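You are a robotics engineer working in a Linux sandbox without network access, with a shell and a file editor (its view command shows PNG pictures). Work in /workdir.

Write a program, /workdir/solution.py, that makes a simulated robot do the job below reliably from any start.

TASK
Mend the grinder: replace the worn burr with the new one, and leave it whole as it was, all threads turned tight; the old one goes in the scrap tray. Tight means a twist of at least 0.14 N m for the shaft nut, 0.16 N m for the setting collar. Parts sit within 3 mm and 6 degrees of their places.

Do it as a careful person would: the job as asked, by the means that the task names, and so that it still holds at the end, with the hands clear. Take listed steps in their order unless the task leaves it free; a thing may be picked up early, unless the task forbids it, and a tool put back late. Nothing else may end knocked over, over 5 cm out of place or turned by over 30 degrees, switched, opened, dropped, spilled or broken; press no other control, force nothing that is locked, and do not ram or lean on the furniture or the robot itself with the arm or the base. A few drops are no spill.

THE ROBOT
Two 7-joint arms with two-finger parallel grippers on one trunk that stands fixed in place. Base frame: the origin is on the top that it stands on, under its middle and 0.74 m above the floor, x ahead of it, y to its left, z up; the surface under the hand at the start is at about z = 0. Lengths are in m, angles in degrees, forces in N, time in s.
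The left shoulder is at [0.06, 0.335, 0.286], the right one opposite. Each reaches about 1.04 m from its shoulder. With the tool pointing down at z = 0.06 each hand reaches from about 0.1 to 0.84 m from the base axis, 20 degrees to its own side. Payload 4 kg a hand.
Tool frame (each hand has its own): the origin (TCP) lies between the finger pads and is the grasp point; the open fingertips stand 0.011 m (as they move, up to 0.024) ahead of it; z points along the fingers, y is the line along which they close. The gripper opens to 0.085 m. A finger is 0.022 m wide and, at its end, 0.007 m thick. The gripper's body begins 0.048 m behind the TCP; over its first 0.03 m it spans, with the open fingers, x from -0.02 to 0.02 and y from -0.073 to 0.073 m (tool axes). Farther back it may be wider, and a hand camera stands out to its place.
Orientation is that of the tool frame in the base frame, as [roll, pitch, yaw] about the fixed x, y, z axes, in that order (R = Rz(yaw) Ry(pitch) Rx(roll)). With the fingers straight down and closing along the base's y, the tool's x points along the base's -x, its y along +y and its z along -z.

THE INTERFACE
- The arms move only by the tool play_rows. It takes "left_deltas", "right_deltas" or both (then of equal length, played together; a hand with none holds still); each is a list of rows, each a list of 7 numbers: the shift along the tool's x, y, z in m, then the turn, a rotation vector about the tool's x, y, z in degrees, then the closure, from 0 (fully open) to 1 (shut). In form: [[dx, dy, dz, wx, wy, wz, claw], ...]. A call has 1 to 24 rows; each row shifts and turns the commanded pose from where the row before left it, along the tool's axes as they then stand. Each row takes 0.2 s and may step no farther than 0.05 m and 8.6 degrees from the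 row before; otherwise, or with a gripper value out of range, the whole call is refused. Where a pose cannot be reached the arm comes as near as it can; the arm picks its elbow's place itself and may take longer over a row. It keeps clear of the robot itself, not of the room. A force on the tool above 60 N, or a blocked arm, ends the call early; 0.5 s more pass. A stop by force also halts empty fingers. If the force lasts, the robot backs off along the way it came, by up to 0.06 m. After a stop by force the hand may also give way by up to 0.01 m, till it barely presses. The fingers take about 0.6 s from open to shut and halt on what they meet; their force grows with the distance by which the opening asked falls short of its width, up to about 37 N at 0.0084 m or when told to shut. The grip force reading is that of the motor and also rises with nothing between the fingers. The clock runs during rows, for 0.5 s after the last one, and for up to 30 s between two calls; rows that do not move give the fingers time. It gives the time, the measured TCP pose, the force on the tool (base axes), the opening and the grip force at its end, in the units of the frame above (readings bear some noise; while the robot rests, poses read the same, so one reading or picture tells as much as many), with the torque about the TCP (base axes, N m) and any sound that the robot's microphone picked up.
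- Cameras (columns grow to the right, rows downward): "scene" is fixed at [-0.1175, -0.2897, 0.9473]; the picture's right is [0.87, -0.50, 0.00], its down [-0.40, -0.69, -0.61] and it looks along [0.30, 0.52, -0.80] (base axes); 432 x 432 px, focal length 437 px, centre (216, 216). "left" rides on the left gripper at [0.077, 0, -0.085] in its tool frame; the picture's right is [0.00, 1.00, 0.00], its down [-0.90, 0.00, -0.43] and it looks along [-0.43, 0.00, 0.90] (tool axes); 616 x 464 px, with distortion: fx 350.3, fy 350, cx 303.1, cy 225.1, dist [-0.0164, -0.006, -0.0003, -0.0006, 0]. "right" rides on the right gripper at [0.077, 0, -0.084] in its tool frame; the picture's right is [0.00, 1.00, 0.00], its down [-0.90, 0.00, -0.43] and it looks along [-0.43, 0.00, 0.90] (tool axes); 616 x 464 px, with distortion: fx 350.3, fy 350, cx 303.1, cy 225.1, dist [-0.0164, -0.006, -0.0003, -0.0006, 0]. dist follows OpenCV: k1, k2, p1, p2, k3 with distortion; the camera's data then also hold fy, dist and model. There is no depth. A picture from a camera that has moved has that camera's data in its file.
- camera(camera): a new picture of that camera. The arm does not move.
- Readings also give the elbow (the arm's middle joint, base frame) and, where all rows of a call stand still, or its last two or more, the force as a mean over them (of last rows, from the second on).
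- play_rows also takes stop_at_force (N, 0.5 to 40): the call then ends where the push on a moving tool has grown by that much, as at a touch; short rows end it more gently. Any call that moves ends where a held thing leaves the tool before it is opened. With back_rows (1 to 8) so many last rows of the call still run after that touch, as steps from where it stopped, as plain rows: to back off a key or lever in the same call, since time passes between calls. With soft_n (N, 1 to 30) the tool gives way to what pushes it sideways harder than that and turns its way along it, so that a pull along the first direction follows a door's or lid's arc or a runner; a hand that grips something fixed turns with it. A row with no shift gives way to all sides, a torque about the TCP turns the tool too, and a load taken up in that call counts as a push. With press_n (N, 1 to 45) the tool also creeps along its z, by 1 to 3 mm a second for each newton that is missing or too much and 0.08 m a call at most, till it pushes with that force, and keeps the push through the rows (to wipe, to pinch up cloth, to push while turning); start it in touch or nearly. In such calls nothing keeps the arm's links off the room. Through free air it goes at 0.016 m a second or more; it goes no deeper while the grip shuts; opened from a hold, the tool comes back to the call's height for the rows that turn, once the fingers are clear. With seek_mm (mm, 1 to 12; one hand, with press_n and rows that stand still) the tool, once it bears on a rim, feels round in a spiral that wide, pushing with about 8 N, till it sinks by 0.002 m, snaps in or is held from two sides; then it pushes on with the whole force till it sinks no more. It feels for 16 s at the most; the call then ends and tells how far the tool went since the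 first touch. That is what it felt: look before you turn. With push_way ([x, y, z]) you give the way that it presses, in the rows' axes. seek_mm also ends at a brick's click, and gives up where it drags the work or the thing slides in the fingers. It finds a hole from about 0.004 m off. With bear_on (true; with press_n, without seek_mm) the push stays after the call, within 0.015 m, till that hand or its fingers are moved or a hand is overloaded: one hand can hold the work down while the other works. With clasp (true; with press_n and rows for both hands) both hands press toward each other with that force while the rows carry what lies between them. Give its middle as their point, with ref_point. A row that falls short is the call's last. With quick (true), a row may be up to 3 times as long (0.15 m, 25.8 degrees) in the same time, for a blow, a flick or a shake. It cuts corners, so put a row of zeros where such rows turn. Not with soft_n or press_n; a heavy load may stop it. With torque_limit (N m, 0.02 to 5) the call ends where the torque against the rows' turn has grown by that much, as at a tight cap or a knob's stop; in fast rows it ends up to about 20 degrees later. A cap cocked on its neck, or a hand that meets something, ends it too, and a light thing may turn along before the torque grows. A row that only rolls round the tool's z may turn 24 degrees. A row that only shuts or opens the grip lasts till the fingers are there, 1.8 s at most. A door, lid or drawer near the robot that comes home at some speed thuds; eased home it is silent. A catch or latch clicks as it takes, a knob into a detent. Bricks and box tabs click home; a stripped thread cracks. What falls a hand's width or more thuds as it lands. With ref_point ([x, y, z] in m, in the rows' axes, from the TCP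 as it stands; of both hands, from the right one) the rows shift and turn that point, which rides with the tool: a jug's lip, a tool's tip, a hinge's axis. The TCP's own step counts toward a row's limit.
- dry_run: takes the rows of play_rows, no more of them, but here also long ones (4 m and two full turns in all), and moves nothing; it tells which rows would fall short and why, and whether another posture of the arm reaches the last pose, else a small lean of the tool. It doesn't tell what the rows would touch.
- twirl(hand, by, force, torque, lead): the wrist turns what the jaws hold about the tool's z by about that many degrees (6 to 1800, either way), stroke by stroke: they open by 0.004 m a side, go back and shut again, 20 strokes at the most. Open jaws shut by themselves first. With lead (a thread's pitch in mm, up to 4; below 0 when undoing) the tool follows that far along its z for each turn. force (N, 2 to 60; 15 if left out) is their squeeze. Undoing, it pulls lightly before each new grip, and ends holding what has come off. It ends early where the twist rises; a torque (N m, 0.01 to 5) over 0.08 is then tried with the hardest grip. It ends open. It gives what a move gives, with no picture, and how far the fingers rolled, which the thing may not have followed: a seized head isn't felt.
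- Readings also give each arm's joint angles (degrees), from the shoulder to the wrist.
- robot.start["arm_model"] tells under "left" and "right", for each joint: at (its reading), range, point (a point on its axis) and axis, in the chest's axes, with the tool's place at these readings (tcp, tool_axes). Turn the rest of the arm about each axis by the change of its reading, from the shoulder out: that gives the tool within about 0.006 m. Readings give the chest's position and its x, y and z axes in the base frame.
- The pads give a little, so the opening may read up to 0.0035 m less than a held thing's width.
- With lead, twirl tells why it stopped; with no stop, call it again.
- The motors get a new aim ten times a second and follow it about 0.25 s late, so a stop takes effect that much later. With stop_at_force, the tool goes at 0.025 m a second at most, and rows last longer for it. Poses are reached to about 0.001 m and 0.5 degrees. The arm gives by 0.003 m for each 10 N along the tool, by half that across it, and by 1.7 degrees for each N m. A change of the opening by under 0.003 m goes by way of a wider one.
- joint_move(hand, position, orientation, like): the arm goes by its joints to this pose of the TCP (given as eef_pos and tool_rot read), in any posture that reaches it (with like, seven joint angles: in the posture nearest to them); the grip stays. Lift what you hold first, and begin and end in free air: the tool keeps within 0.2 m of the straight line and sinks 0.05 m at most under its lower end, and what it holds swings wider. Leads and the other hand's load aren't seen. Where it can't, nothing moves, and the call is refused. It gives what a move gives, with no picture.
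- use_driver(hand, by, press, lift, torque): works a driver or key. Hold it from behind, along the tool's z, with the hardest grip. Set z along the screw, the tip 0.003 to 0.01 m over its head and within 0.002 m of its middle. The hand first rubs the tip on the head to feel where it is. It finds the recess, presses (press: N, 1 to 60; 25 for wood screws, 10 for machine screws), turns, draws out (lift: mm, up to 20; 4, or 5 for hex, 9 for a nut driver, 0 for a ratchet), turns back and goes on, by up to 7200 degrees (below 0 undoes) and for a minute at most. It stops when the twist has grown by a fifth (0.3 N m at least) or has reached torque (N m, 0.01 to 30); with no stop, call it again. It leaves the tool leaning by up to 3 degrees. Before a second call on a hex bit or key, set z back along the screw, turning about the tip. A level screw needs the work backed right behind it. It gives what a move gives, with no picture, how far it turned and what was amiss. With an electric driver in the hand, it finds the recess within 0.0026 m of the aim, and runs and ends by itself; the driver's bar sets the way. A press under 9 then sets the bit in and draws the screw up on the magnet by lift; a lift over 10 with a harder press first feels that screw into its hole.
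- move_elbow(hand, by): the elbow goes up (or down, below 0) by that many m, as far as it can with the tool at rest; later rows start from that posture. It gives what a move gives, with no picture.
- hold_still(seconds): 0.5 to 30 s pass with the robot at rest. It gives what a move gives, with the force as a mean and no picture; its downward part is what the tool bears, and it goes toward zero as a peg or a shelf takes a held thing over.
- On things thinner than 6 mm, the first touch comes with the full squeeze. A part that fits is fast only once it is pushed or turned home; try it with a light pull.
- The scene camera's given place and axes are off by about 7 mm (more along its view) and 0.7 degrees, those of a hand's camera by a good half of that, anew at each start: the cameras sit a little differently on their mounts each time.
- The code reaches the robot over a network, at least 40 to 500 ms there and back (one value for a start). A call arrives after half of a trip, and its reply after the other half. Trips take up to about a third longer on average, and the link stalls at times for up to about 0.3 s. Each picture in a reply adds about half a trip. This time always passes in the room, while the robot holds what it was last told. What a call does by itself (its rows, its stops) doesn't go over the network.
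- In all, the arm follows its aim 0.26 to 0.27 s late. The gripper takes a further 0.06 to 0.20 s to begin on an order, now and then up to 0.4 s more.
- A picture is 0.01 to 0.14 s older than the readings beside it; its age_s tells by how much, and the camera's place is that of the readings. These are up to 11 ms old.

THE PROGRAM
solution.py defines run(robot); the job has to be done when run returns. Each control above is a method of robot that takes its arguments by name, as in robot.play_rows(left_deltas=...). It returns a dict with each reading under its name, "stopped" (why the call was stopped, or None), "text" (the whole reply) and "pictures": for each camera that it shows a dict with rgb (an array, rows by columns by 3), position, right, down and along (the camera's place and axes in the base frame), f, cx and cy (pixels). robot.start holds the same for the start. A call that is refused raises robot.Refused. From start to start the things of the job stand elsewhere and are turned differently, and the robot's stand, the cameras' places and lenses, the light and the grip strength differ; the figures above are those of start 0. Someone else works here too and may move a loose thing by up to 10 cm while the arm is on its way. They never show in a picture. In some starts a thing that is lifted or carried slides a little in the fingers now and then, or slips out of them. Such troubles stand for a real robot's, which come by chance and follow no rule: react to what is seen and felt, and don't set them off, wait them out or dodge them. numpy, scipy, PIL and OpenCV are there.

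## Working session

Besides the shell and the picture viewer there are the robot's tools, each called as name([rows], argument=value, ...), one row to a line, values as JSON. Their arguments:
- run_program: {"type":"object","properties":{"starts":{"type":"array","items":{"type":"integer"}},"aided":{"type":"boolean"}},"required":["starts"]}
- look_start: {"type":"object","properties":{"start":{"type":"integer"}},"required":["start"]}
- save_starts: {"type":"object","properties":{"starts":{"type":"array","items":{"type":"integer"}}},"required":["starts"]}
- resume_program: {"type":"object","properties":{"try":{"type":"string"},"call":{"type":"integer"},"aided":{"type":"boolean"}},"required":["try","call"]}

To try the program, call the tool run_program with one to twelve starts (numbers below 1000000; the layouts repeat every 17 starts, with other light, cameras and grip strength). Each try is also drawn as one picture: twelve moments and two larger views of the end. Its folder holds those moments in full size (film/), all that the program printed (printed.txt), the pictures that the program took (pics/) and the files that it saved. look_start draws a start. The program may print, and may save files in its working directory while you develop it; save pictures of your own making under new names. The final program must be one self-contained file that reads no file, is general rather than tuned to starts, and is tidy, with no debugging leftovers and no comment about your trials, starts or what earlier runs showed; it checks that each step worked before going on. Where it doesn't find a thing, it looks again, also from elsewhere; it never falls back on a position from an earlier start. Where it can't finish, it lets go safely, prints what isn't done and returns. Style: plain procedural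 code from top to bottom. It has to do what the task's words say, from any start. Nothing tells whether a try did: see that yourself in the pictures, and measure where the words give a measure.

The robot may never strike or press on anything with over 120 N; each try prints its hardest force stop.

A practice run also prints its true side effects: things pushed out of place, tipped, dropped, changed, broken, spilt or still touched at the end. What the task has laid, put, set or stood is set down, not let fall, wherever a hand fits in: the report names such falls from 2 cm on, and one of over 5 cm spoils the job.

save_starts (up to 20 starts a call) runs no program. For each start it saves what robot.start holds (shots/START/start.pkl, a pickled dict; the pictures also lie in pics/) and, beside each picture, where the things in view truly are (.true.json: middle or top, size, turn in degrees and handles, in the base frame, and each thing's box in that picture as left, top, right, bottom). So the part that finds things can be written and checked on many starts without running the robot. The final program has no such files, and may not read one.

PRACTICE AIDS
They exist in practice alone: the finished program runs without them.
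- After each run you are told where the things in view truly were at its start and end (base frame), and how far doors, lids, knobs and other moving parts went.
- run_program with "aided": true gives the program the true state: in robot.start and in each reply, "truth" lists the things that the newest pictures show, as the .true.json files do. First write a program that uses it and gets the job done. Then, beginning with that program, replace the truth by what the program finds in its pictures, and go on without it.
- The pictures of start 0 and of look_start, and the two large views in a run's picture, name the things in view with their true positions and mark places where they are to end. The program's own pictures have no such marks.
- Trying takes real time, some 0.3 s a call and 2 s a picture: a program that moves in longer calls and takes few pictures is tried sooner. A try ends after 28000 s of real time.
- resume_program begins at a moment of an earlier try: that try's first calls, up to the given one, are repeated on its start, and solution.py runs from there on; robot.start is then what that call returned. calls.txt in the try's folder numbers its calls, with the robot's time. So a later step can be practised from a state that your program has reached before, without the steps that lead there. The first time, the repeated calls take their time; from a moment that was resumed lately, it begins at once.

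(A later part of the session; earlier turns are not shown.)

```bash
cd /workdir; mkdir -p dev; cat > dev/lib.py <<'EOF'
import numpy as np, cv2, json, pickle
from scipy.spatial.transform import Rotation as Rot

def rot_of(rpy): return Rot.from_euler('xyz', rpy, degrees=True).as_matrix()
def rpy_of(R): return [float(a) for a in Rot.from_matrix(R).as_euler('xyz', degrees=True)]
def down(yaw): return rot_of([180, 0, yaw])
def pose(r, hand='right'): return np.array(r[hand+'_eef_pos'], float), rot_of(r[hand+'_tool_rot'])

def rows_between(p0, R0, p1, R1, claw, step=0.04, turn=8.0, n=None):
    rv = Rot.from_matrix(R0.T @ R1).as_rotvec()
    d = np.asarray(p1) - p0
    if n is None: n = max(1, int(np.ceil(np.linalg.norm(d)/step)), int(np.ceil(np.degrees(np.linalg.norm(rv))/turn)))
    rows = []
    for i in range(n):
        Ri = R0 @ Rot.from_rotvec(rv*i/n).as_matrix()
        rows.append([*map(float, Ri.T @ d / n), *map(float, np.degrees(rv)/n), float(claw)])
    return rows

def show(r, tag='', hand='right'):
    print(tag, 't', r['t'], r[hand+'_eef_pos'], r[hand+'_tool_rot'], 'F', r[hand+'_contact_force'], 'T', r[hand+'_torque'], 'w', r[hand+'_grip_width'], 'gf', r[hand+'_gripper_force'], 'q', r[hand+'_joint angles'], 'stop', r['stopped'], flush=True)

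def go(robot, r, p1, R1, claw=0, hand='right', **kw):
    p0, R0 = pose(r, hand)
    rows = rows_between(p0, R0, np.array(p1, float), R1, claw, kw.pop('step', 0.04), kw.pop('turn', 8.0))
    for i in range(0, len(rows), 24):
        r = robot.play_rows(**{hand+'_deltas': rows[i:i+24]}, **kw)
        if r['stopped']: break
    return r

def cam_pose(eye, target, roll_hint):
    """tool pose so that the hand camera at eye looks at target; roll_hint ~ picture's down"""
    a = np.array(target, float) - eye; a /= np.linalg.norm(a)
    d = np.array(roll_hint, float); d -= a*(d@a); d /= np.linalg.norm(d)
    rr = np.cross(d, a)
    C = np.stack([rr, d, a], 1)
    Ct = np.array([[0, 1, 0], [-0.9026, 0, -0.4305], [-0.4305, 0, 0.9026]]).T
    R = C @ Ct.T
    u,_,vt=np.linalg.svd(R); R=u@vt
    return np.array(eye) - R @ np.array([0.077, 0, -0.084]), R
EOF
cat > dev/e1.py <<'EOF'
def run(robot):
    r = robot.start
    print(r.keys()); print(r['truth'])
    r = go(robot, r, [0.2, 0.1, 0.36], down(180)); show(r, 'a'); print(r['text']); print(r.keys(), r['pictures'].keys())
    c = robot.camera(camera='right'); print(c['text']); print(c.keys())
    r = go(robot, r, [0.164, 0.2, 0.30], down(180)); show(r, 'b')
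    robot.camera(camera='right')
    robot.camera(camera='scene')
    # leaflet
    for y in (0.45, 0.35, 0.25):
        p, R = cam_pose(np.array([0.23, y - 0.05 if y>0.3 else y, 0.30]), [0.37, y, 0.17], [0, 0, 1])
        print(robot.dry_run(right_deltas=rows_between(*pose(r), p, R, 0, n=1))['text'])
    r = go(robot, r, [0.164, 0.23, 0.20], down(180)); show(r, 'c'); print(r['text'])
    robot.camera(camera='right')
    robot.camera(camera='scene')
    r = go(robot, r, [0.164, 0.23, 0.20], down(250)); show(r, 'd'); print(r['text'])
    robot.camera(camera='right')
    r = go(robot, r, [0.164, 0.23, 0.30], down(250)); show(r, 'e')
    r = go(robot, r, [0.164, 0.05, 0.30], down(250)); show(r, 'e')
    robot.camera(camera='right')
    r = go(robot, r, [0.164, 0.12, 0.12], down(250)); show(r, 'e')
    robot.camera(camera='right')
    robot.camera(camera='scene')
EOF
cat dev/lib.py dev/e1.py > solution.py
```

```text
(no output)
```

run_program(starts=[0], aided=true)

```text
start 0: the program ran to its end; ended at 13 s after 19 calls; force stops 0; side effects: none; picture: runs/002_start0/film.png
truly, at the start (base frame, m): new burr middle [0.043, 0.11, 0.013], turned -110.0 degrees; bean throat middle [0.164, 0.23, 0.137], turned -90.0 degrees; shaft nut middle [0.164, 0.23, 0.136], turned -90.0 degrees; setting collar middle [0.164, 0.23, 0.112], turned -90.0 degrees; scrap top [0.197, -0.072, 0.004], turned -87.0 degrees; grinder leaflet middle [0.358, 0.356, 0.133], turned -80.0 degrees; scrap tray middle [0.197, -0.072, 0.014], turned -87.0 degrees
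truly, at the end (base frame, m): new burr middle [0.043, 0.11, 0.013], turned -110.0 degrees; bean throat middle [0.164, 0.23, 0.137], turned -90.0 degrees; shaft nut middle [0.164, 0.23, 0.136], turned -90.0 degrees; setting collar middle [0.164, 0.23, 0.112], turned -90.0 degrees; scrap top [0.197, -0.072, 0.004], turned -87.0 degrees; scrap tray middle [0.197, -0.072, 0.014], turned -87.0 degrees; grinder leaflet middle [0.358, 0.356, 0.133], turned -80.0 degrees
; it does with the tool turned by [26.0, 9.0, 12.0] degrees about the base axes)
every row is in reach
every row is in reach
c t 5.0 [0.1645, 0.2302, 0.2008] [-179.9, 0.0, 180.0] F [-0.2, 0.3, 0.7] T [0.04, 0.02, -0.01] w 0.0852 gf 0.0 q [78.8, 40.2, -1.0, 67.8, 0.7, 72.1, 100.3] stop None
t: 5.0
left_eef_pos: [0.3831, 0.4425, 0.4153]
left_tool_rot: [180.0, 0.0, -180.0]
left_contact_force: [-0.2, -0.3, 0.5]
left_torque: [0.01, 0.0, 0.0]
left_grip_width: 0.0852
left_gripper_force: 0.1
left_joint angles: [-0.6, 3.5, 20.6, 83.2, -1.2, 93.5, -159.0]
left_elbow: [0.0874, 0.3372, 0.7041]
right_eef_pos: [0.1645, 0.2302, 0.2008]
right_tool_rot: [-179.9, 0.0, 180.0]
right_contact_force: [-0.2, 0.3, 0.7]
right_torque: [0.04, 0.02, -0.01]
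right_grip_width: 0.0852
right_gripper_force: 0.0
right_joint angles: [78.8, 40.2, -1.0, 67.8, 0.7, 72.1, 100.3]
right_elbow: [0.1189, -0.0665, 0.61]
right joints allow a turn about the tool's z of: [10.0, -100.0]
chest position: [0.0001, -0.0001, 0.2856]
chest axes: [[1.0, 0.0, 0.0], [0.0, 1.0, 0.0], [0.0, 0.0, 1.0]]
d t 7.6 [0.1637, 0.2293, 0.2001] [179.7, 0.2, -109.7] F [-0.1, 0.6, 0.4] T [-0.04, 0.02, 0.0] w 0.0852 gf 0.0 q [69.8, 41.4, -18.7, 68.0, 12.6, 72.3, 162.4] stop None
t: 7.6
left_eef_pos: [0.3831, 0.4425, 0.4153]
left_tool_rot: [180.0, 0.0, -180.0]
left_contact_force: [-0.4, 0.1, -0.1]
left_torque: [0.0, 0.0, 0.0]
left_grip_width: 0.0852
left_gripper_force: 0.0
left_joint angles: [-0.6, 3.5, 20.6, 83.2, -1.2, 93.5, -159.0]
left_elbow: [0.0874, 0.3372, 0.7041]
right_eef_pos: [0.1637, 0.2293, 0.2001]
right_tool_rot: [179.7, 0.2, -109.7]
right_contact_force: [-0.1, 0.6, 0.4]
right_torque: [-0.04, 0.02, 0.0]
right_grip_width: 0.0852
right_gripper_force: 0.0
right_joint angles: [69.8, 41.4, -18.7, 68.0, 12.6, 72.3, 162.4]
right_elbow: [0.1643, -0.0718, 0.601]
right joints allow a turn about the tool's z of: [80.0, -30.0]
chest position: [0.0001, -0.0001, 0.2856]
chest axes: [[1.0, 0.0, 0.0], [0.0, 1.0, 0.0], [0.0, 0.0, 1.0]]
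e t 9.1 [0.1632, 0.2297, 0.3] [-179.9, 0.0, -110.4] F [-0.2, -0.3, 0.1] T [-0.01, -0.01, 0.02] w 0.0852 gf 0.1 q [71.6, 38.6, -18.0, 54.2, 11.2, 88.6, 163.5] stop None
e t 10.7 [0.1656, 0.0508, 0.2992] [-179.9, 0.3, -109.8] F [0.2, -0.7, 1.0] T [-0.02, -0.02, 0.01] w 0.0852 gf 0.0 q [56.7, 14.1, -22.7, 93.0, 5.8, 73.8, 169.8] stop None
e t 12.6 [0.1624, 0.1193, 0.1201] [-179.8, -0.4, -109.9] F [1.5, -0.5, 0.6] T [0.0, -0.01, 0.03] w 0.0852 gf 0.1 q [65.8, 34.3, -17.0, 98.5, 12.7, 49.5, 161.8] stop None
```

```bash
cd /workdir; ls runs/002_start0 runs/002_start0/pics; cat runs/002_start0/calls.txt | cut -c1-200; head -c 5000 runs/002_start0/printed.txt | cut -c1-600
```

```text
runs/002_start0:
calls.txt
film
film.png
pics
printed.txt
solution.py

runs/002_start0/pics:
000_left.json
000_left.png
000_right.json
000_right.png
000_scene.json
000_scene.png
002_right.json
002_right.png
004_right.json
004_right.png
005_scene.json
005_scene.png
010_right.json
010_right.png
011_scene.json
011_scene.png
013_right.json
013_right.png
017_right.json
017_right.png
019_right.json
019_right.png
020_scene.json
020_scene.png
1 1.7 s play_rows
2 1.8 s camera
3 3.4 s play_rows
4 3.5 s camera
5 3.6 s camera
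6 3.7 s dry_run
7 3.8 s dry_run
8 3.8 s dry_run
9 5.0 s play_rows
10 5.1 s camera
11 5.2 s camera
12 7.6 s play_rows
13 7.7 s camera
14 9.1 s play_rows
15 10.7 s play_rows
16 10.8 s camera
17 12.6 s play_rows
18 12.6 s camera
19 12.7 s camera
dict_keys(['stopped', 'text', 't', 'left_eef_pos', 'left_tool_rot', 'left_contact_force', 'left_torque', 'left_grip_width', 'left_gripper_force', 'left_joint angles', 'left_elbow', 'right_eef_pos', 'right_tool_rot', 'right_contact_force', 'right_torque', 'right_grip_width', 'right_gripper_force', 'right_joint angles', 'right_elbow', 'chest position', 'chest axes', 'truth', 'pictures', 'arm_model'])
[{'name': 'new burr', 'centre': [0.043, 0.11, 0.013], 'size': [0.032, 0.032, 0.026], 'yaw': -110.0, 'tilt': 0, 'foot_top_z': [0.0, 0.026]}, {'name': 'bean throat', 'centre': [0.164, 0.23, 0.137], 'size': [0.054, 0.054, 0.03], 'yaw': -90.0, 'tilt': 0, 'foot_top_z': [0.122, 0.152]}, {'name': 'shaft nut', 'centre': [0.164, 0.23, 0.136], 'size': [0.02, 0.019, 0.012], 'yaw': -90.0, 'tilt': 0, 'foot_top_z': [0.13, 0.142]}, {'name': 'setting collar', 'centre': [0.164, 0.23, 0.112], 'size': [0.059, 0.059, 0.036], 'yaw': -90.0, 'tilt': 0, 'foot_top_z': [0.094, 0.13]}, {'name': 'scrap', 'top': [0.197, -
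a t 1.7 [0.1998, 0.1006, 0.3586] [-179.9, 0.1, 180.0] F [-0.1, 0.2, 0.9] T [0.01, 0.03, 0.01] w 0.0852 gf 0.0 q [70.1, 19.4, -2.8, 73.4, 1.0, 87.3, 107.3] stop None
t: 1.7
left_eef_pos: [0.3831, 0.4425, 0.4153]
left_tool_rot: [180.0, 0.0, -180.0]
left_contact_force: [0.2, 0.4, -0.1]
left_torque: [0.04, 0.01, -0.01]
left_grip_width: 0.0852
left_gripper_force: 0.1
left_joint angles: [-0.6, 3.5, 20.6, 83.2, -1.2, 93.5, -159.0]
left_elbow: [0.0874, 0.3372, 0.7041]
right_eef_pos: [0.1998, 0.1006, 0.3586]
right_tool_rot: [-179.9, 0.1, 180.0]
right_contact_force: [-0.1, 0.2, 0.9]
right_torque: [0.01, 0.03, 0.01]
right_grip_width: 0.0852
right_gripper_force: 0.0
right_joint angles: [70.1, 19.4, -2.8, 73.4, 1.0, 87.3, 107.3]
right_elbow: [0.1125, -0.2015, 0.6847]
right joints allow a turn about the tool's z of: [320.0, -70.0]
chest position: [0.0001, -0.0001, 0.2856]
chest axes: [[1.0, 0.0, 0.0], [0.0, 1.0, 0.0], [0.0, 0.0, 1.0]]
dict_keys(['stopped', 'text', 't', 'left_eef_pos', 'left_tool_rot', 'left_contact_force', 'left_torque', 'left_grip_width', 'left_gripper_force', 'left_joint angles', 'left_elbow', 'right_eef_pos', 'right_tool_rot', 'right_contact_force', 'right_torque', 'right_grip_width', 'right_gripper_force', 'right_joint angles', 'right_elbow', "right joints allow a turn about the tool's z of", 'chest position', 'chest axes', 'truth', 'pictures']) dict_keys([])
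taken
dict_keys(['stopped', 'text', 'taken', 'truth', 'pictures'])
b t 3.4 [0.1637, 0.2001, 0.3008] [-179.9, 0.0, 180.0] F [1.3, -0.5, 0.0] T [-0.03, -0.01, -0.03] w 0.0852 gf 0.1 q [77.6, 32.8, -2.3, 62.6, 1.3, 84.7, 100.3] stop None
right hand would fall short: row 1 (row 1: joint 4 at its end (1 is at the shoulder); short by 0.086 m and 9.0 degrees; no clear posture reaches the last pose from here; it does with the tool turned by [26.0, 9.0, 12.0] degrees about the base axes)
every row is in reach
every row is in reach
c t 5.0 [0.1645, 0.2302, 0.2008] [-179.9, 0.0, 180.0] F [-0.2, 0.3, 0.7] T [0.04, 0.02, -0.01] w 0.0852 gf 0.0 q [78.8, 40.2, -1.0, 67.8, 0.7, 72.1, 100.3] stop None
t: 5.0
left_eef_pos: [0.3831, 0.4425, 0.4153]
left_tool_rot: [180.0, 0.0, -180.0]
left_contact_force: [-0.2, -0.3, 0.5]
left_torque: [0.01, 0.0, 0.0]
left_grip_width: 0.0852
left_gripper_force: 0.1
left_joint angles: [-0.6, 3.5, 20.6, 83.2, -1.2, 93.5, -159.0]
left_elbow: [0.0874, 0.3372, 0.7041]
right_eef_pos: [0.1645, 0.2302, 0.2008]
right_tool_rot: [-179.9, 0.0, 180.0]
right_contact_force: [-0.2, 0.3, 0.7]
right_torque: [0.04, 0.02, -0.01]
right_grip_width: 0.0852
right_gripper_force: 0.0
right_joint angles: [78.8, 40.2, -1.0, 67.8, 0.7, 72.1, 100.3]
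right_elbow: [0.1189, -0.0665, 0.61]
right joints allow a turn about the tool's z of: [10.0, -100.0]
chest position: [0.0001, -0.0001, 0.2856]
chest axes: [[1.0, 0.0, 0.0], [0.0, 1.0, 0.0], [0.0, 0.0, 1.0]]
d t 7.6 [0.1637, 0.2293, 0.2001] [179.7, 0.2, -109.7] F [-0.1, 0.6, 0.4] T [-0.04, 0.02, 0.0] w 0.0852 gf 0.0 q [69.8, 41.4, -18.7, 68.0, 12.6, 72.3, 162.4] stop None
t: 7.6
left_eef_pos: [0.3831, 0.4425, 0.4153]
left_tool_rot: [180.0, 0.0, -180.0]
left_contact_force: [-0.4, 0.1, -0.1]
left_torque: [0.0, 0.0, 0.0]
left_grip_width: 0.0852
left_gripper_force: 0.0
left_joint angles: [-0.6, 3.5, 20.6, 83.2, -1.2, 93.5, -159.0]
left_elbow: [0.0874, 0.3372, 0.7041]
right_eef_pos: [0.1637, 0.2293, 0.2001]
right_tool_rot: [179.7, 0.2, -109.7]
right_contact_force: [-0.1, 0.6, 0.4]
right_torque: [-0.04, 0.02, 0.0]
right_grip_width: 0.0852
right_gripper_force: 0.0
right_joint angles: [69.8, 41.4, -18.7, 68.0, 12.6, 72.3, 162.4]
right_elbow: [0.1643, -0.0718, 0.601]
right joints allow a turn about the tool's z 
```

View /workdir/runs/002_start0/film.png

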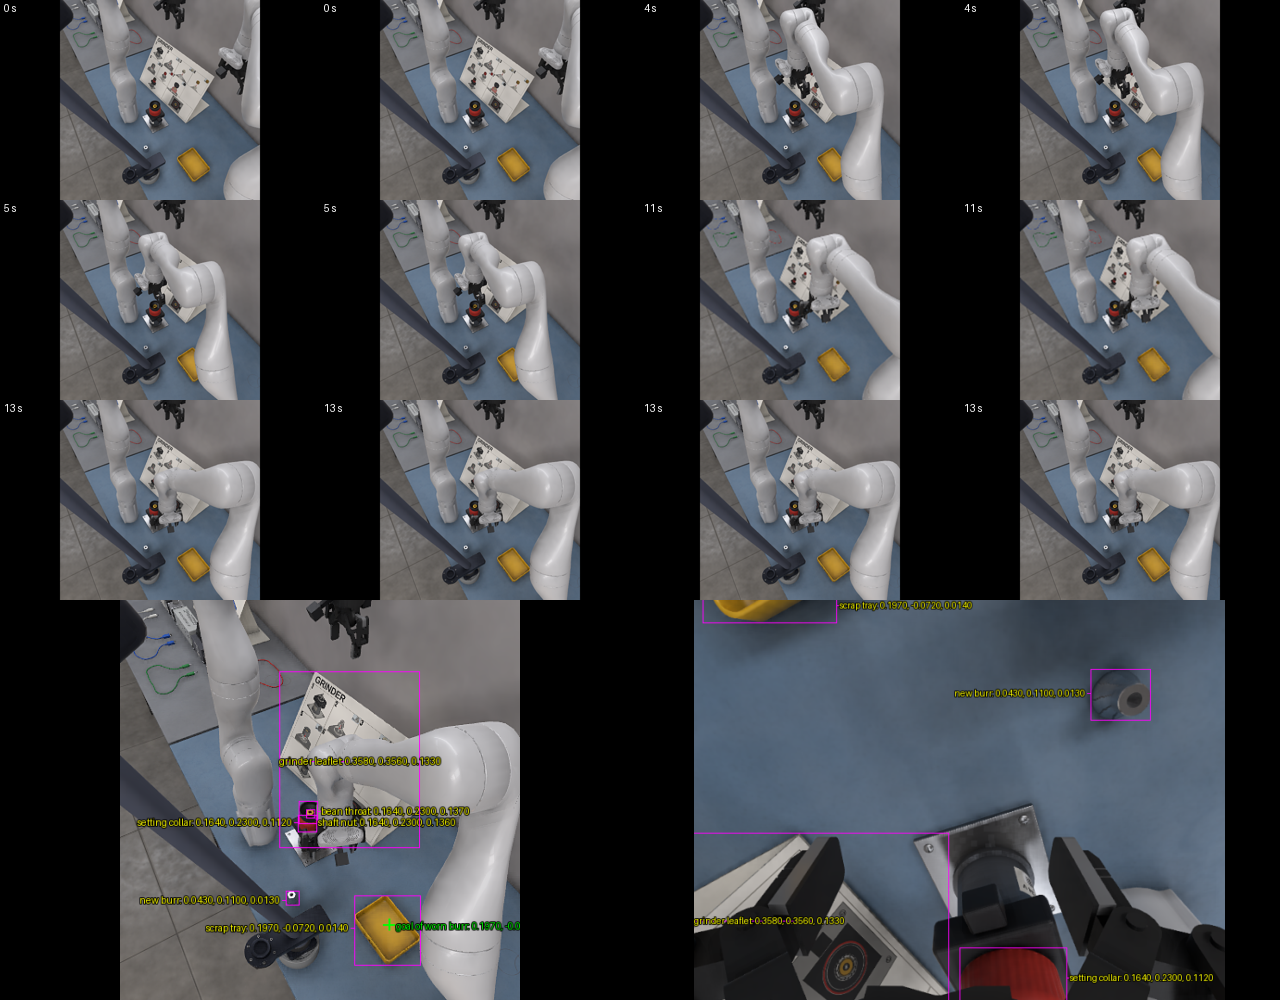

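```bash
cd /workdir; cat > dev/mont.py <<'EOF'
import sys
from PIL import Image, ImageDraw
out=sys.argv[1]; cols=int(sys.argv[2]); sc=float(sys.argv[3]); fs=sys.argv[4:]
ims=[]
for f in fs:
    box=None
    if ':' in f: f,b=f.split(':'); box=tuple(map(int,b.split(',')))
    im=Image.open(f).convert('RGB')
    if box: im=im.crop(box)
    im=im.resize((int(im.width*sc),int(im.height*sc)),Image.LANCZOS)
    ImageDraw.Draw(im).text((2,2),'/'.join(f.split('/')[-3::2]),fill=(255,255,0))
    ims.append(im)
W=max(i.width for i in ims);H=max(i.height for i in ims)
M=Image.new('RGB',(W*cols,H*((len(ims)+cols-1)//cols)))
for k,i in enumerate(ims): M.paste(i,((k%cols)*W,(k//cols)*H))
M.save(out)
EOF
P=runs/002_start0/pics; python3 dev/mont.py pics/m.png 2 1.2 $P/002_right.png $P/004_right.png $P/010_right.png $P/013_right.png
```

```text
(no output)
```

View /workdir/pics/m.png

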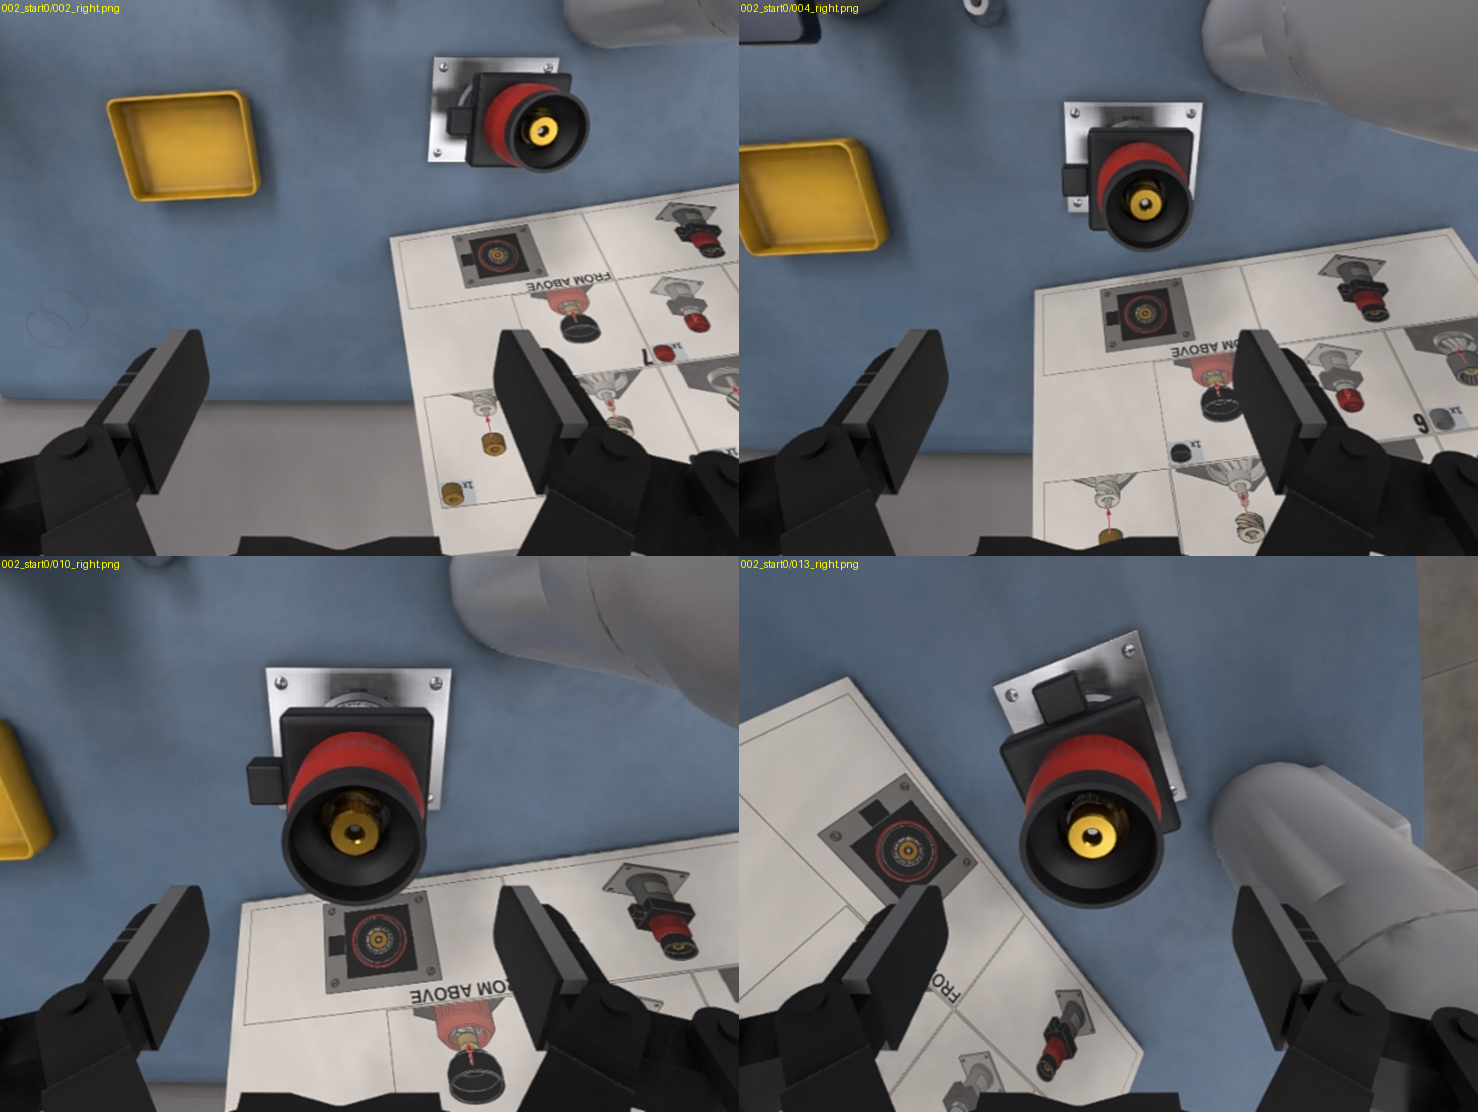

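```bash
cd /workdir; cat > dev/e1.py <<'EOF'
def run(robot):
    r = robot.start
    r = go(robot, r, [0.33, 0.1, 0.36], down(180)); show(r, 'a')
    n = np.array([-0.75, 0, 0.66])
    for z, ys in ((0.19, (0.13, 0.23, 0.33)), (0.12, (0.33, 0.23, 0.13))):
      for y in ys:
        tgt = np.array([0.419 + (z - 0.133)*0.6, y, z])
        p, R = cam_pose(tgt + n*0.15, tgt, [0, 0, 1])
        r = go(robot, r, p, R); show(r)
        robot.camera(camera='right')
    robot.camera(camera='scene')
EOF
cat dev/lib.py dev/e1.py > solution.py
```

```text
(no output)
```

run_program(starts=[14])

```text
start 14: the program ran to its end; ended at 14 s after 14 calls; force stops 0; side effects: none; picture: runs/003_start14/film.png
truly, at the start (base frame, m): new burr middle [0.119, 0.033, 0.013], turned -62.0 degrees; bean throat middle [0.164, 0.18, 0.137], turned -90.0 degrees; shaft nut middle [0.164, 0.18, 0.136], turned -90.0 degrees; setting collar middle [0.164, 0.18, 0.112], turned -90.0 degrees; scrap top [0.212, -0.139, 0.004], turned -132.0 degrees; grinder leaflet middle [0.419, 0.223, 0.133], turned -91.0 degrees
truly, at the end (base frame, m): new burr middle [0.119, 0.033, 0.013], turned -62.0 degrees; bean throat middle [0.164, 0.18, 0.137], turned -90.0 degrees; shaft nut middle [0.164, 0.18, 0.136], turned -90.0 degrees; setting collar middle [0.164, 0.18, 0.112], turned -90.0 degrees; scrap top [0.212, -0.139, 0.004], turned -132.0 degrees; grinder leaflet middle [0.425, 0.224, 0.133], turned -90.0 degrees; scrap tray middle [0.212, -0.139, 0.014], turned -132.0 degrees
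a t 1.8 [0.3294, 0.0982, 0.3615] [-179.9, 0.1, 180.0] F [0.3, 0.5, 0.1] T [-0.01, 0.04, -0.03] w 0.085 gf 0.0 q [52.0, 27.7, -10.6, 60.6, 5.0, 92.1, 118.8] stop None
 t 3.5 [0.4419, 0.1342, 0.2426] [-179.8, 23.0, -179.8] F [-0.3, 1.2, 1.8] T [-0.09, -0.08, -0.09] w 0.085 gf 0.4 q [59.5, 34.4, -1.7, 75.3, 24.1, 61.1, 109.3] stop None
 t 5.0 [0.4454, 0.2278, 0.2413] [179.9, 23.1, 179.8] F [-0.5, -0.2, 0.6] T [-0.04, -0.01, -0.02] w 0.085 gf 1.2 q [63.6, 46.8, -2.4, 52.1, 23.8, 72.3, 109.2] stop None
 t 7.2 [0.4447, 0.3162, 0.242] [179.4, 23.4, 179.9] F [0.0, -0.6, -0.3] T [-0.01, 0.01, -0.02] w 0.085 gf 0.1 q [67.7, 70.0, -0.6, 2.1, 22.1, 97.5, 117.0] stop None
 t 9.0 [0.4049, 0.33, 0.172] [180.0, 23.1, 180.0] F [-0.5, 0.5, 0.7] T [0.02, 0.05, 0.0] w 0.085 gf 0.1 q [71.0, 65.4, -0.8, 25.5, 22.8, 82.0, 106.9] stop None
 t 11.4 [0.4015, 0.2314, 0.1719] [180.0, 23.2, 180.0] F [0.1, 0.1, 0.3] T [-0.01, -0.01, 0.02] w 0.085 gf 0.0 q [68.1, 47.5, -1.0, 63.7, 25.3, 62.4, 100.7] stop None
 t 13.0 [0.4018, 0.1313, 0.1696] [179.9, 23.2, 180.0] F [0.4, 0.0, 0.1] T [-0.02, -0.01, 0.02] w 0.085 gf 0.1 q [64.8, 36.0, 0.6, 87.1, 27.3, 49.6, 99.2] stop None
```

```bash
cd /workdir; P=runs/003_start14/pics; python3 -c "
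from PIL import Image
import glob
fs=sorted(glob.glob('$P/*_right.png'))[1:]
M=Image.new('RGB',(616*3,330*2))
for k,f in enumerate([fs[2],fs[1],fs[0],fs[3],fs[4],fs[5]]):
    M.paste(Image.open(f).crop((0,0,616,330)).rotate(180),((k%3)*616,(k//3)*330))
M.save('pics/m.png')"
```

```text
(no output)
```

View /workdir/pics/m.png

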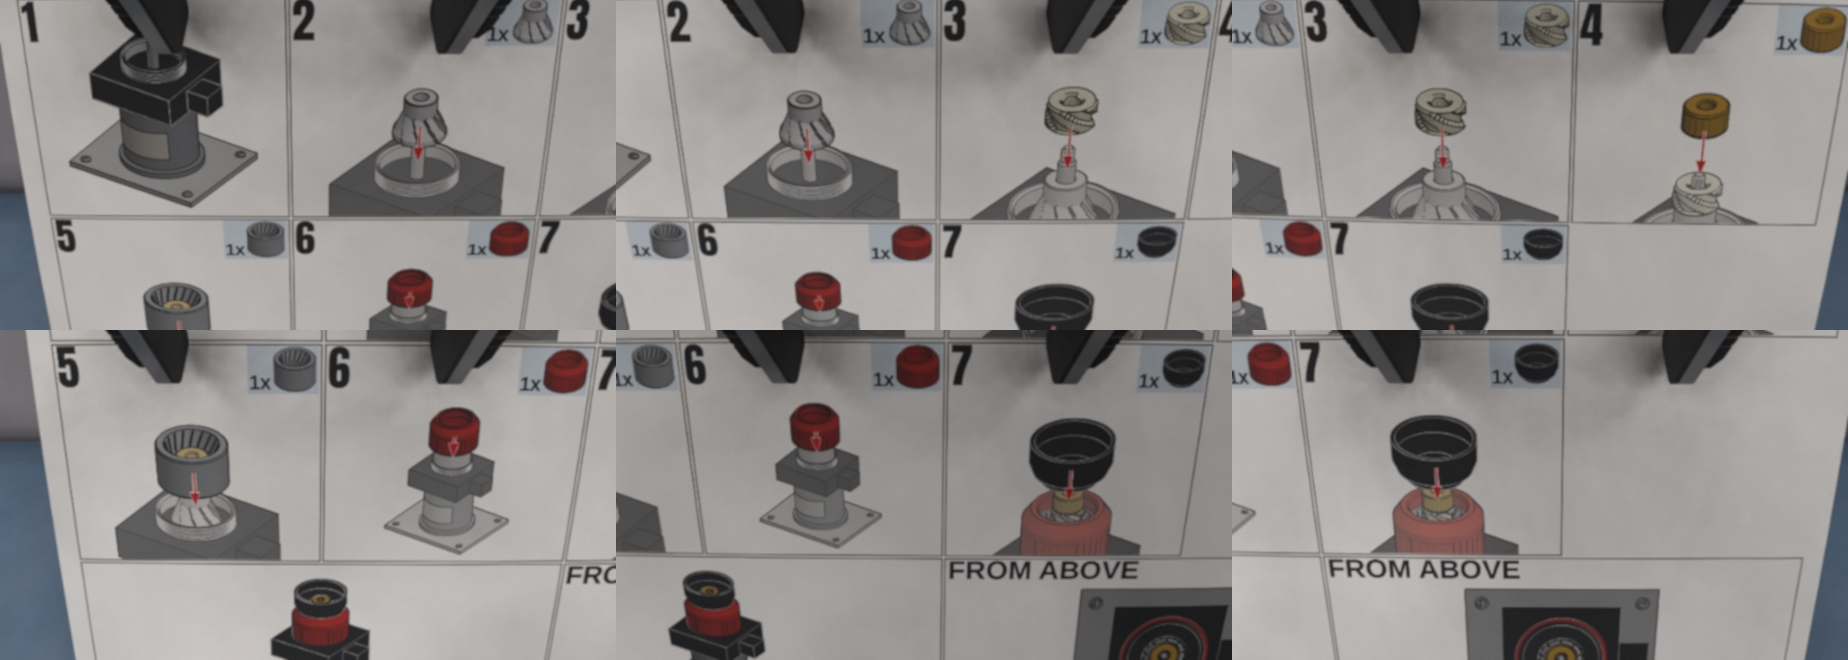

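```bash
cd /workdir; P=runs/003_start14/pics; python3 -c "
from PIL import Image
import glob
fs=sorted(glob.glob('$P/*_right.png'))[1:]
def c(k,b): return Image.open(fs[k]).crop((0,0,616,330)).rotate(180).crop(b).resize(((b[2]-b[0])*3,(b[3]-b[1])*3),Image.BICUBIC)
M=Image.new('RGB',(1440,450))
M.paste(c(1,(110,70,270,220)),(0,0));M.paste(c(1,(380,70,540,220)),(480,0));M.paste(c(0,(390,75,550,225)),(960,0))
M.save('pics/m.png')"
```

```text
(no output)
```

View /workdir/pics/m.png

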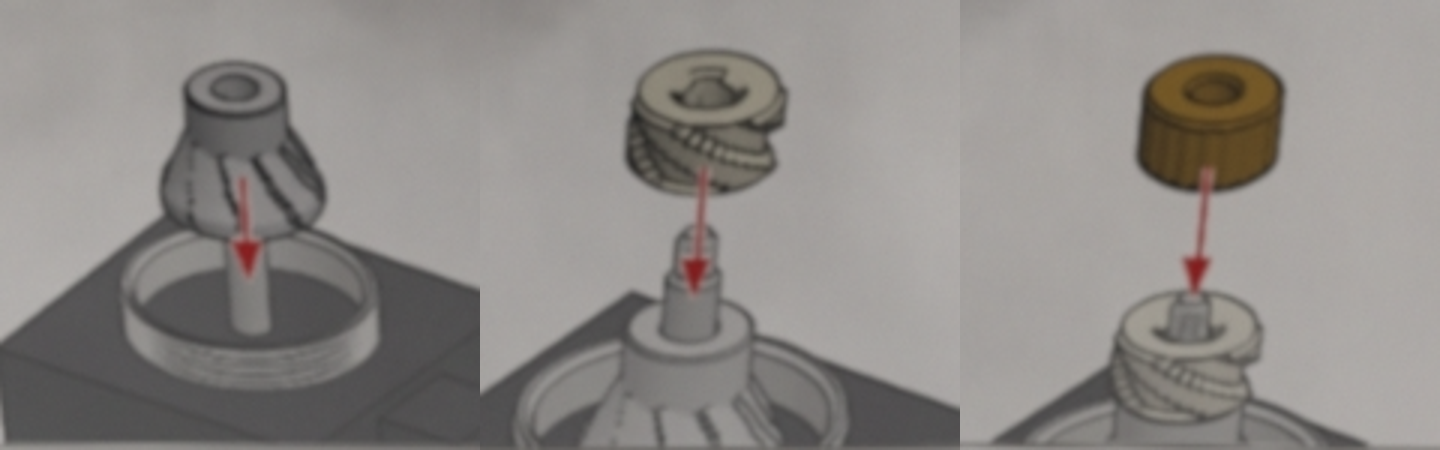

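```bash
cd /workdir; cat >> dev/lib.py <<'EOF'

def fk(model, q, chest=np.array([0, 0, 0.2858])):
    R = np.eye(3); t = np.zeros(3)
    for a, p, q0, qi in zip(model['axis'], model['point'], model['at'], q):
        a = np.array(a)/np.linalg.norm(a); p = np.array(p)
        Ri = Rot.from_rotvec(a*np.radians(qi - q0)).as_matrix()
        t = t + R @ (p - Ri @ p); R = R @ Ri
    return R @ np.array(model['tcp']) + t + chest, R @ np.array(model['tool_axes']).T
EOF
cat > dev/e1.py <<'EOF'
def run(robot):
    r = robot.start
    q = [-85, 15, 0, 70, 0, 95, -120]
    p, R = fk(r['arm_model']['left'], q); print(p, rpy_of(R))
    r = robot.joint_move(hand='left', position=list(map(float, p)), orientation=rpy_of(R), like=q); show(r, 'L', 'left')
    r = go(robot, r, [0.2, 0.05, 0.36], down(220)); show(r, 'a')
    for xy in ((0.064, 0.23), (0.064, 0.13), (0.114, 0.23), (0.164, 0.23)):
        for z in (0.115,):
            out = []
            for yaw in (150, 170, 190, 210, 230, 250, 270, 290):
                p0, R0 = pose(r)
                rows = rows_between(p0, R0, np.array([*xy, 0.3]), down(yaw), 0.5, n=1) + [[0, 0, 0.3 - z, 0, 0, 0, 0.5]]
                print(xy, z, yaw, robot.dry_run(right_deltas=rows)['text'][:250])
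    robot.camera(camera='scene')
EOF
cat dev/lib.py dev/e1.py > solution.py
```

```text
(no output)
```

run_program(starts=[8])

```text
start 8: the program ran to its end; ended at 16 s after 35 calls; force stops 0; side effects: none; picture: runs/004_start8/film.png
truly, at the start (base frame, m): new burr middle [0.024, 0.129, 0.013], turned -97.0 degrees; bean throat middle [0.064, 0.23, 0.137], turned -90.0 degrees; setting collar middle [0.064, 0.23, 0.112], turned -90.0 degrees; scrap top [0.17, -0.079, 0.004], turned -114.0 degrees; grinder leaflet middle [0.283, 0.288, 0.133], turned -106.0 degrees; scrap tray middle [0.17, -0.079, 0.014], turned -114.0 degrees
truly, at the end (base frame, m): new burr middle [0.024, 0.129, 0.013], turned -97.0 degrees; feed worm middle [0.064, 0.23, 0.124], turned -90.0 degrees; grinding ring middle [0.064, 0.23, 0.106], turned -90.0 degrees; bean throat middle [0.064, 0.23, 0.137], turned -90.0 degrees; shaft nut middle [0.064, 0.23, 0.136], turned -90.0 degrees; setting collar middle [0.064, 0.23, 0.112], turned -90.0 degrees; scrap top [0.17, -0.079, 0.004], turned -114.0 degrees; scrap tray middle [0.17, -0.079, 0.014], turned -114.0 degrees; grinder leaflet middle [0.283, 0.288, 0.133], turned -106.0 degrees
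fall short: row 2 (row 2: the arm would meet the other arm; short by 0.085 m and 0.0 degrees; no clear posture reaches the last pose from here; it does with the tool turned by [7.0, 13.0, 0.0] degrees about the base axes)
(0.114, 0.23) 0.115 170 right hand would fall short: row 2 (row 2: the arm would meet the other arm; short by 0.176 m and 0.0 degrees; no clear posture reaches the last pose from here; it does with the tool turned by [3.0, 15.0, 0.0] degrees about the base axes)
(0.114, 0.23) 0.115 190 right hand would fall short: row 1, 2 (row 1: the arm would meet the other arm; short by 0.005 m and 1.0 degrees; no clear posture reaches the last pose from here; it does with the tool turned by [17.0, 25.0, 0.0] degrees about the base axes)
(0.114, 0.23) 0.115 210 right hand would fall short: row 1, 2 (row 1: the arm would meet the other arm; short by 0.005 m and 0.0 degrees; no clear posture reaches the last pose from here; it does with the tool turned by [8.0, 29.0, 0.0] degrees about the base axes)
(0.114, 0.23) 0.115 230 right hand would fall short: row 2 (row 2: the arm would meet the other arm; short by 0.175 m and 0.0 degrees; no clear posture reaches the last pose from here; it does with the tool turned by [15.0, 1.0, 0.0] degrees about the base axes)
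(0.114, 0.23) 0.115 250 every row is in reach
(0.114, 0.23) 0.115 270 right hand would fall short: row 2 (row 2: the arm would meet the other arm; short by 0.117 m and 0.0 degrees; another posture of the arm reaches the last pose)
(0.114, 0.23) 0.115 290 right hand would fall short: row 2 (row 2: the arm would meet the other arm; short by 0.108 m and 0.0 degrees; another posture of the arm reaches the last pose)
(0.164, 0.23) 0.115 150 right hand would fall short: row 2 (row 2: the arm would meet the other arm; short by 0.12 m and 0.0 degrees; no clear posture reaches the last pose from here; it does with the tool turned by [-4.0, 14.0, 0.0] degrees about the base axes)
(0.164, 0.23) 0.115 170 right hand would fall short: row 2 (row 2: the arm would meet the other arm; short by 0.041 m and 0.0 degrees; no clear posture reaches the last pose from here; it does with the tool turned by [-9.0, 12.0, 0.0] degrees about the base axes)
(0.164, 0.23) 0.115 190 every row is in reach
(0.164, 0.23) 0.115 210 every row is in reach
(0.164, 0.23) 0.115 230 every row is in reach
(0.164, 0.23) 0.115 250 every row is in reach
(0.164, 0.23) 0.115 270 every row is in reach
(0.164, 0.23) 0.115 290 every row is in reach
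```

```bash
cd /workdir; cat runs/004*/printed.txt | cut -c1-230
```

```text
[0.09813322 0.75037368 0.41020214] [179.99237682556873, 0.005613337720220625, -155.00382485463777]
L t 4.3 [0.0981, 0.7506, 0.4101] [-179.8, 0.1, -155.2] F [0.5, -0.2, 0.1] T [0.03, 0.03, 0.01] w 0.0851 gf 0.0 q [-82.7, 15.0, 3.6, 70.0, -1.2, 95.1, -118.7] stop None
a t 6.5 [0.1998, 0.0486, 0.3602] [-179.7, 0.0, -140.1] F [0.4, 0.4, -0.3] T [0.0, 0.0, 0.0] w 0.085 gf 0.1 q [58.6, 13.2, -14.6, 82.0, 3.6, 85.3, 146.8] stop None
(0.064, 0.23) 0.115 150 right hand would fall short: row 1, 2 (row 1: the arm would meet the other arm; short by 0.009 m and 3.0 degrees; no clear posture reaches the last pose from here; it does with the tool turned by [29.0, 8.0
(0.064, 0.23) 0.115 170 right hand would fall short: row 1, 2 (row 1: the arm would meet the other arm; short by 0.013 m and 3.0 degrees; no clear posture reaches the last pose from here)
(0.064, 0.23) 0.115 190 right hand would fall short: row 1, 2 (row 1: the arm would meet the other arm; short by 0.012 m and 1.0 degrees; no clear posture reaches the last pose from here)
(0.064, 0.23) 0.115 210 right hand would fall short: row 1, 2 (row 1: the arm would meet the other arm; short by 0.003 m and 0.0 degrees; no clear posture reaches the last pose from here; it does with the tool turned by [26.0, 15.
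(0.064, 0.23) 0.115 230 right hand would fall short: row 2 (row 2: the arm would meet the other arm; short by 0.127 m and 0.0 degrees; no clear posture reaches the last pose from here; it does with the tool turned by [10.0, 12.0, 
(0.064, 0.23) 0.115 250 right hand would fall short: row 2 (row 2: the arm would meet the other arm; short by 0.127 m and 0.0 degrees; no clear posture reaches the last pose from here; it does with the tool turned by [5.0, 14.0, 0
(0.064, 0.23) 0.115 270 right hand would fall short: row 2 (row 2: the arm would meet the other arm; short by 0.127 m and 0.0 degrees; no clear posture reaches the last pose from here; it does with the tool turned by [11.0, 11.0, 
(0.064, 0.23) 0.115 290 right hand would fall short: row 2 (row 2: the arm would meet the other arm; short by 0.124 m and 0.0 degrees; no clear posture reaches the last pose from here; it does with the tool turned by [5.0, -14.0, 
(0.064, 0.13) 0.115 150 every row is in reach
(0.064, 0.13) 0.115 170 every row is in reach
(0.064, 0.13) 0.115 190 every row is in reach
(0.064, 0.13) 0.115 210 every row is in reach
(0.064, 0.13) 0.115 230 every row is in reach
(0.064, 0.13) 0.115 250 every row is in reach
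(0.064, 0.13) 0.115 270 every row is in reach
(0.064, 0.13) 0.115 290 every row is in reach
(0.114, 0.23) 0.115 150 right hand would fall short: row 2 (row 2: the arm would meet the other arm; short by 0.085 m and 0.0 degrees; no clear posture reaches the last pose from here; it does with the tool turned by [7.0, 13.0, 0
(0.114, 0.23) 0.115 170 right hand would fall short: row 2 (row 2: the arm would meet the other arm; short by 0.176 m and 0.0 degrees; no clear posture reaches the last pose from here; it does with the tool turned by [3.0, 15.0, 0
(0.114, 0.23) 0.115 190 right hand would fall short: row 1, 2 (row 1: the arm would meet the other arm; short by 0.005 m and 1.0 degrees; no clear posture reaches the last pose from here; it does with the tool turned by [17.0, 25.
(0.114, 0.23) 0.115 210 right hand would fall short: row 1, 2 (row 1: the arm would meet the other arm; short by 0.005 m and 0.0 degrees; no clear posture reaches the last pose from here; it does with the tool turned by [8.0, 29.0
(0.114, 0.23) 0.115 230 right hand would fall short: row 2 (row 2: the arm would meet the other arm; short by 0.175 m and 0.0 degrees; no clear posture reaches the last pose from here; it does with the tool turned by [15.0, 1.0, 0
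(0.114, 0.23) 0.115 250 every row is in reach
(0.114, 0.23) 0.115 270 right hand would fall short: row 2 (row 2: the arm would meet the other arm; short by 0.117 m and 0.0 degrees; another posture of the arm reaches the last pose)
(0.114, 0.23) 0.115 290 right hand would fall short: row 2 (row 2: the arm would meet the other arm; short by 0.108 m and 0.0 degrees; another posture of the arm reaches the last pose)
(0.164, 0.23) 0.115 150 right hand would fall short: row 2 (row 2: the arm would meet the other arm; short by 0.12 m and 0.0 degrees; no clear posture reaches the last pose from here; it does with the tool turned by [-4.0, 14.0, 0
(0.164, 0.23) 0.115 170 right hand would fall short: row 2 (row 2: the arm would meet the other arm; short by 0.041 m and 0.0 degrees; no clear posture reaches the last pose from here; it does with the tool turned by [-9.0, 12.0, 
(0.164, 0.23) 0.115 190 every row is in reach
(0.164, 0.23) 0.115 210 every row is in reach
(0.164, 0.23) 0.115 230 every row is in reach
(0.164, 0.23) 0.115 250 every row is in reach
(0.164, 0.23) 0.115 270 every row is in reach
(0.164, 0.23) 0.115 290 every row is in reach
```

```bash
cd /workdir; cat > dev/e1.py <<'EOF'
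import re
def short(robot, r, x, z, yaw, claw):
    p0, R0 = pose(r)
    a = np.array([x, 0.15, z])
    rows = rows_between(p0, R0, a + [0,0,0.2], down(yaw), claw, n=1) + [[0,0,0.2,0,0,0,claw]] + rows_between(a, down(yaw), a + [0, 0.15, 0], down(yaw), claw, n=1)
    t = robot.dry_run(right_deltas=rows)['text']
    m = re.search(r'row (\d): ([^;]*); short by ([\d.]+)', t)
    return (round(0.3 - float(m.group(3)), 3), m.group(1), m.group(2)[-9:]) if m else t
def run(robot):
    r = robot.start
    model = r['arm_model']
    r = go(robot, r, [0.2, 0.05, 0.36], down(250)); show(r, 'a')
    for q in (None, [-85, 15, 0, 70, 0, 95, -120], [-85, 50, 0, 30, 0, 60, -120], [-45, 30, 0, 50, 0, 90, -120]):
        if q:
            p, R = fk(model['left'], q)
            r = robot.joint_move(hand='left', position=list(map(float, p)), orientation=rpy_of(R), like=q)
        print('LEFT', r['left_joint angles'])
        for claw in (0, 1):
            r = robot.play_rows(right_deltas=[[0,0,0,0,0,0,claw]])
            print(' claw', claw, [(z, short(robot, r, 0.064, z, 262, claw)) for z in (0.05, 0.115, 0.14, 0.2, 0.25)])
    robot.camera(camera='scene')
EOF
cat dev/lib.py dev/e1.py > solution.py
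```

```text
(no output)
```

run_program(starts=[8])

```text
start 8: the program ran to its end; ended at 38 s after 53 calls; force stops 0; side effects: none; picture: runs/005_start8/film.png
truly, at the start (base frame, m): new burr middle [0.024, 0.129, 0.013], turned -97.0 degrees; bean throat middle [0.064, 0.23, 0.137], turned -90.0 degrees; setting collar middle [0.064, 0.23, 0.112], turned -90.0 degrees; scrap top [0.17, -0.079, 0.004], turned -114.0 degrees; grinder leaflet middle [0.283, 0.288, 0.133], turned -106.0 degrees; scrap tray middle [0.17, -0.079, 0.014], turned -114.0 degrees
truly, at the end (base frame, m): new burr middle [0.024, 0.129, 0.013], turned -97.0 degrees; bean throat middle [0.064, 0.23, 0.137], turned -90.0 degrees; shaft nut middle [0.064, 0.23, 0.136], turned -90.0 degrees; setting collar middle [0.064, 0.23, 0.112], turned -90.0 degrees; scrap top [0.17, -0.079, 0.004], turned -114.0 degrees; scrap tray middle [0.17, -0.079, 0.014], turned -114.0 degrees; grinder leaflet middle [0.283, 0.288, 0.133], turned -106.0 degrees
a t 2.5 [0.1991, 0.0487, 0.36] [179.9, 0.0, -110.0] F [-0.1, -0.8, -0.1] T [0.01, 0.02, -0.03] w 0.085 gf 0.0 q [54.4, 13.5, -20.0, 82.1, 4.6, 85.1, 175.8] stop None
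LEFT [-4.3, 7.7, 24.8, 88.4, -3.2, 84.6, -150.8]
 claw 0 [(0.05, (0.223, '3', "ot's body")), (0.115, (0.213, '3', "ot's body")), (0.14, (0.21, '3', 'other arm')), (0.2, (0.205, '3', 'other arm')), (0.25, (0.219, '3', 'other arm'))]
 claw 1 [(0.05, (0.223, '3', "ot's body")), (0.115, (0.213, '3', "ot's body")), (0.14, (0.21, '3', 'other arm')), (0.2, (0.205, '3', 'other arm')), (0.25, (0.219, '3', 'other arm'))]
LEFT [-82.3, 15.1, 4.1, 69.9, -1.2, 95.2, -118.8]
 claw 0 [(0.05, (0.223, '3', "ot's body")), (0.115, (0.221, '3', "ot's body")), (0.14, (0.221, '3', 'other arm')), (0.2, (0.222, '3', 'other arm')), (0.25, (0.236, '3', 'other arm'))]
 claw 1 [(0.05, (0.223, '3', "ot's body")), (0.115, (0.221, '3', "ot's body")), (0.14, (0.221, '3', 'other arm')), (0.2, (0.222, '3', 'other arm')), (0.25, (0.236, '3', 'other arm'))]
LEFT [-84.6, 50.3, 2.0, 29.1, -2.1, 60.8, -119.2]
 claw 0 [(0.05, (0.223, '3', "ot's body")), (0.115, (0.221, '3', "ot's body")), (0.14, (0.221, '3', 'other arm')), (0.2, (0.222, '3', 'other arm')), (0.25, (0.237, '3', 'other arm'))]
 claw 1 [(0.05, (0.223, '3', "ot's body")), (0.115, (0.221, '3', "ot's body")), (0.14, (0.221, '3', 'other arm')), (0.2, (0.222, '3', 'other arm')), (0.25, (0.237, '3', 'other arm'))]
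LEFT [-52.4, 28.6, 0.3, 52.7, 2.7, 86.2, -118.1]
 claw 0 [(0.05, (0.223, '3', "ot's body")), (0.115, (0.219, '3', "ot's body")), (0.14, (0.218, '3', 'other arm')), (0.2, (0.214, '3', 'other arm')), (0.25, (0.228, '3', 'other arm'))]
 claw 1 [(0.05, (0.223, '3', "ot's body")), (0.115, (0.219, '3', "ot's body")), (0.14, (0.218, '3', 'other arm')), (0.2, (0.214, '3', 'other arm')), (0.25, (0.228, '3', 'other arm'))]
```

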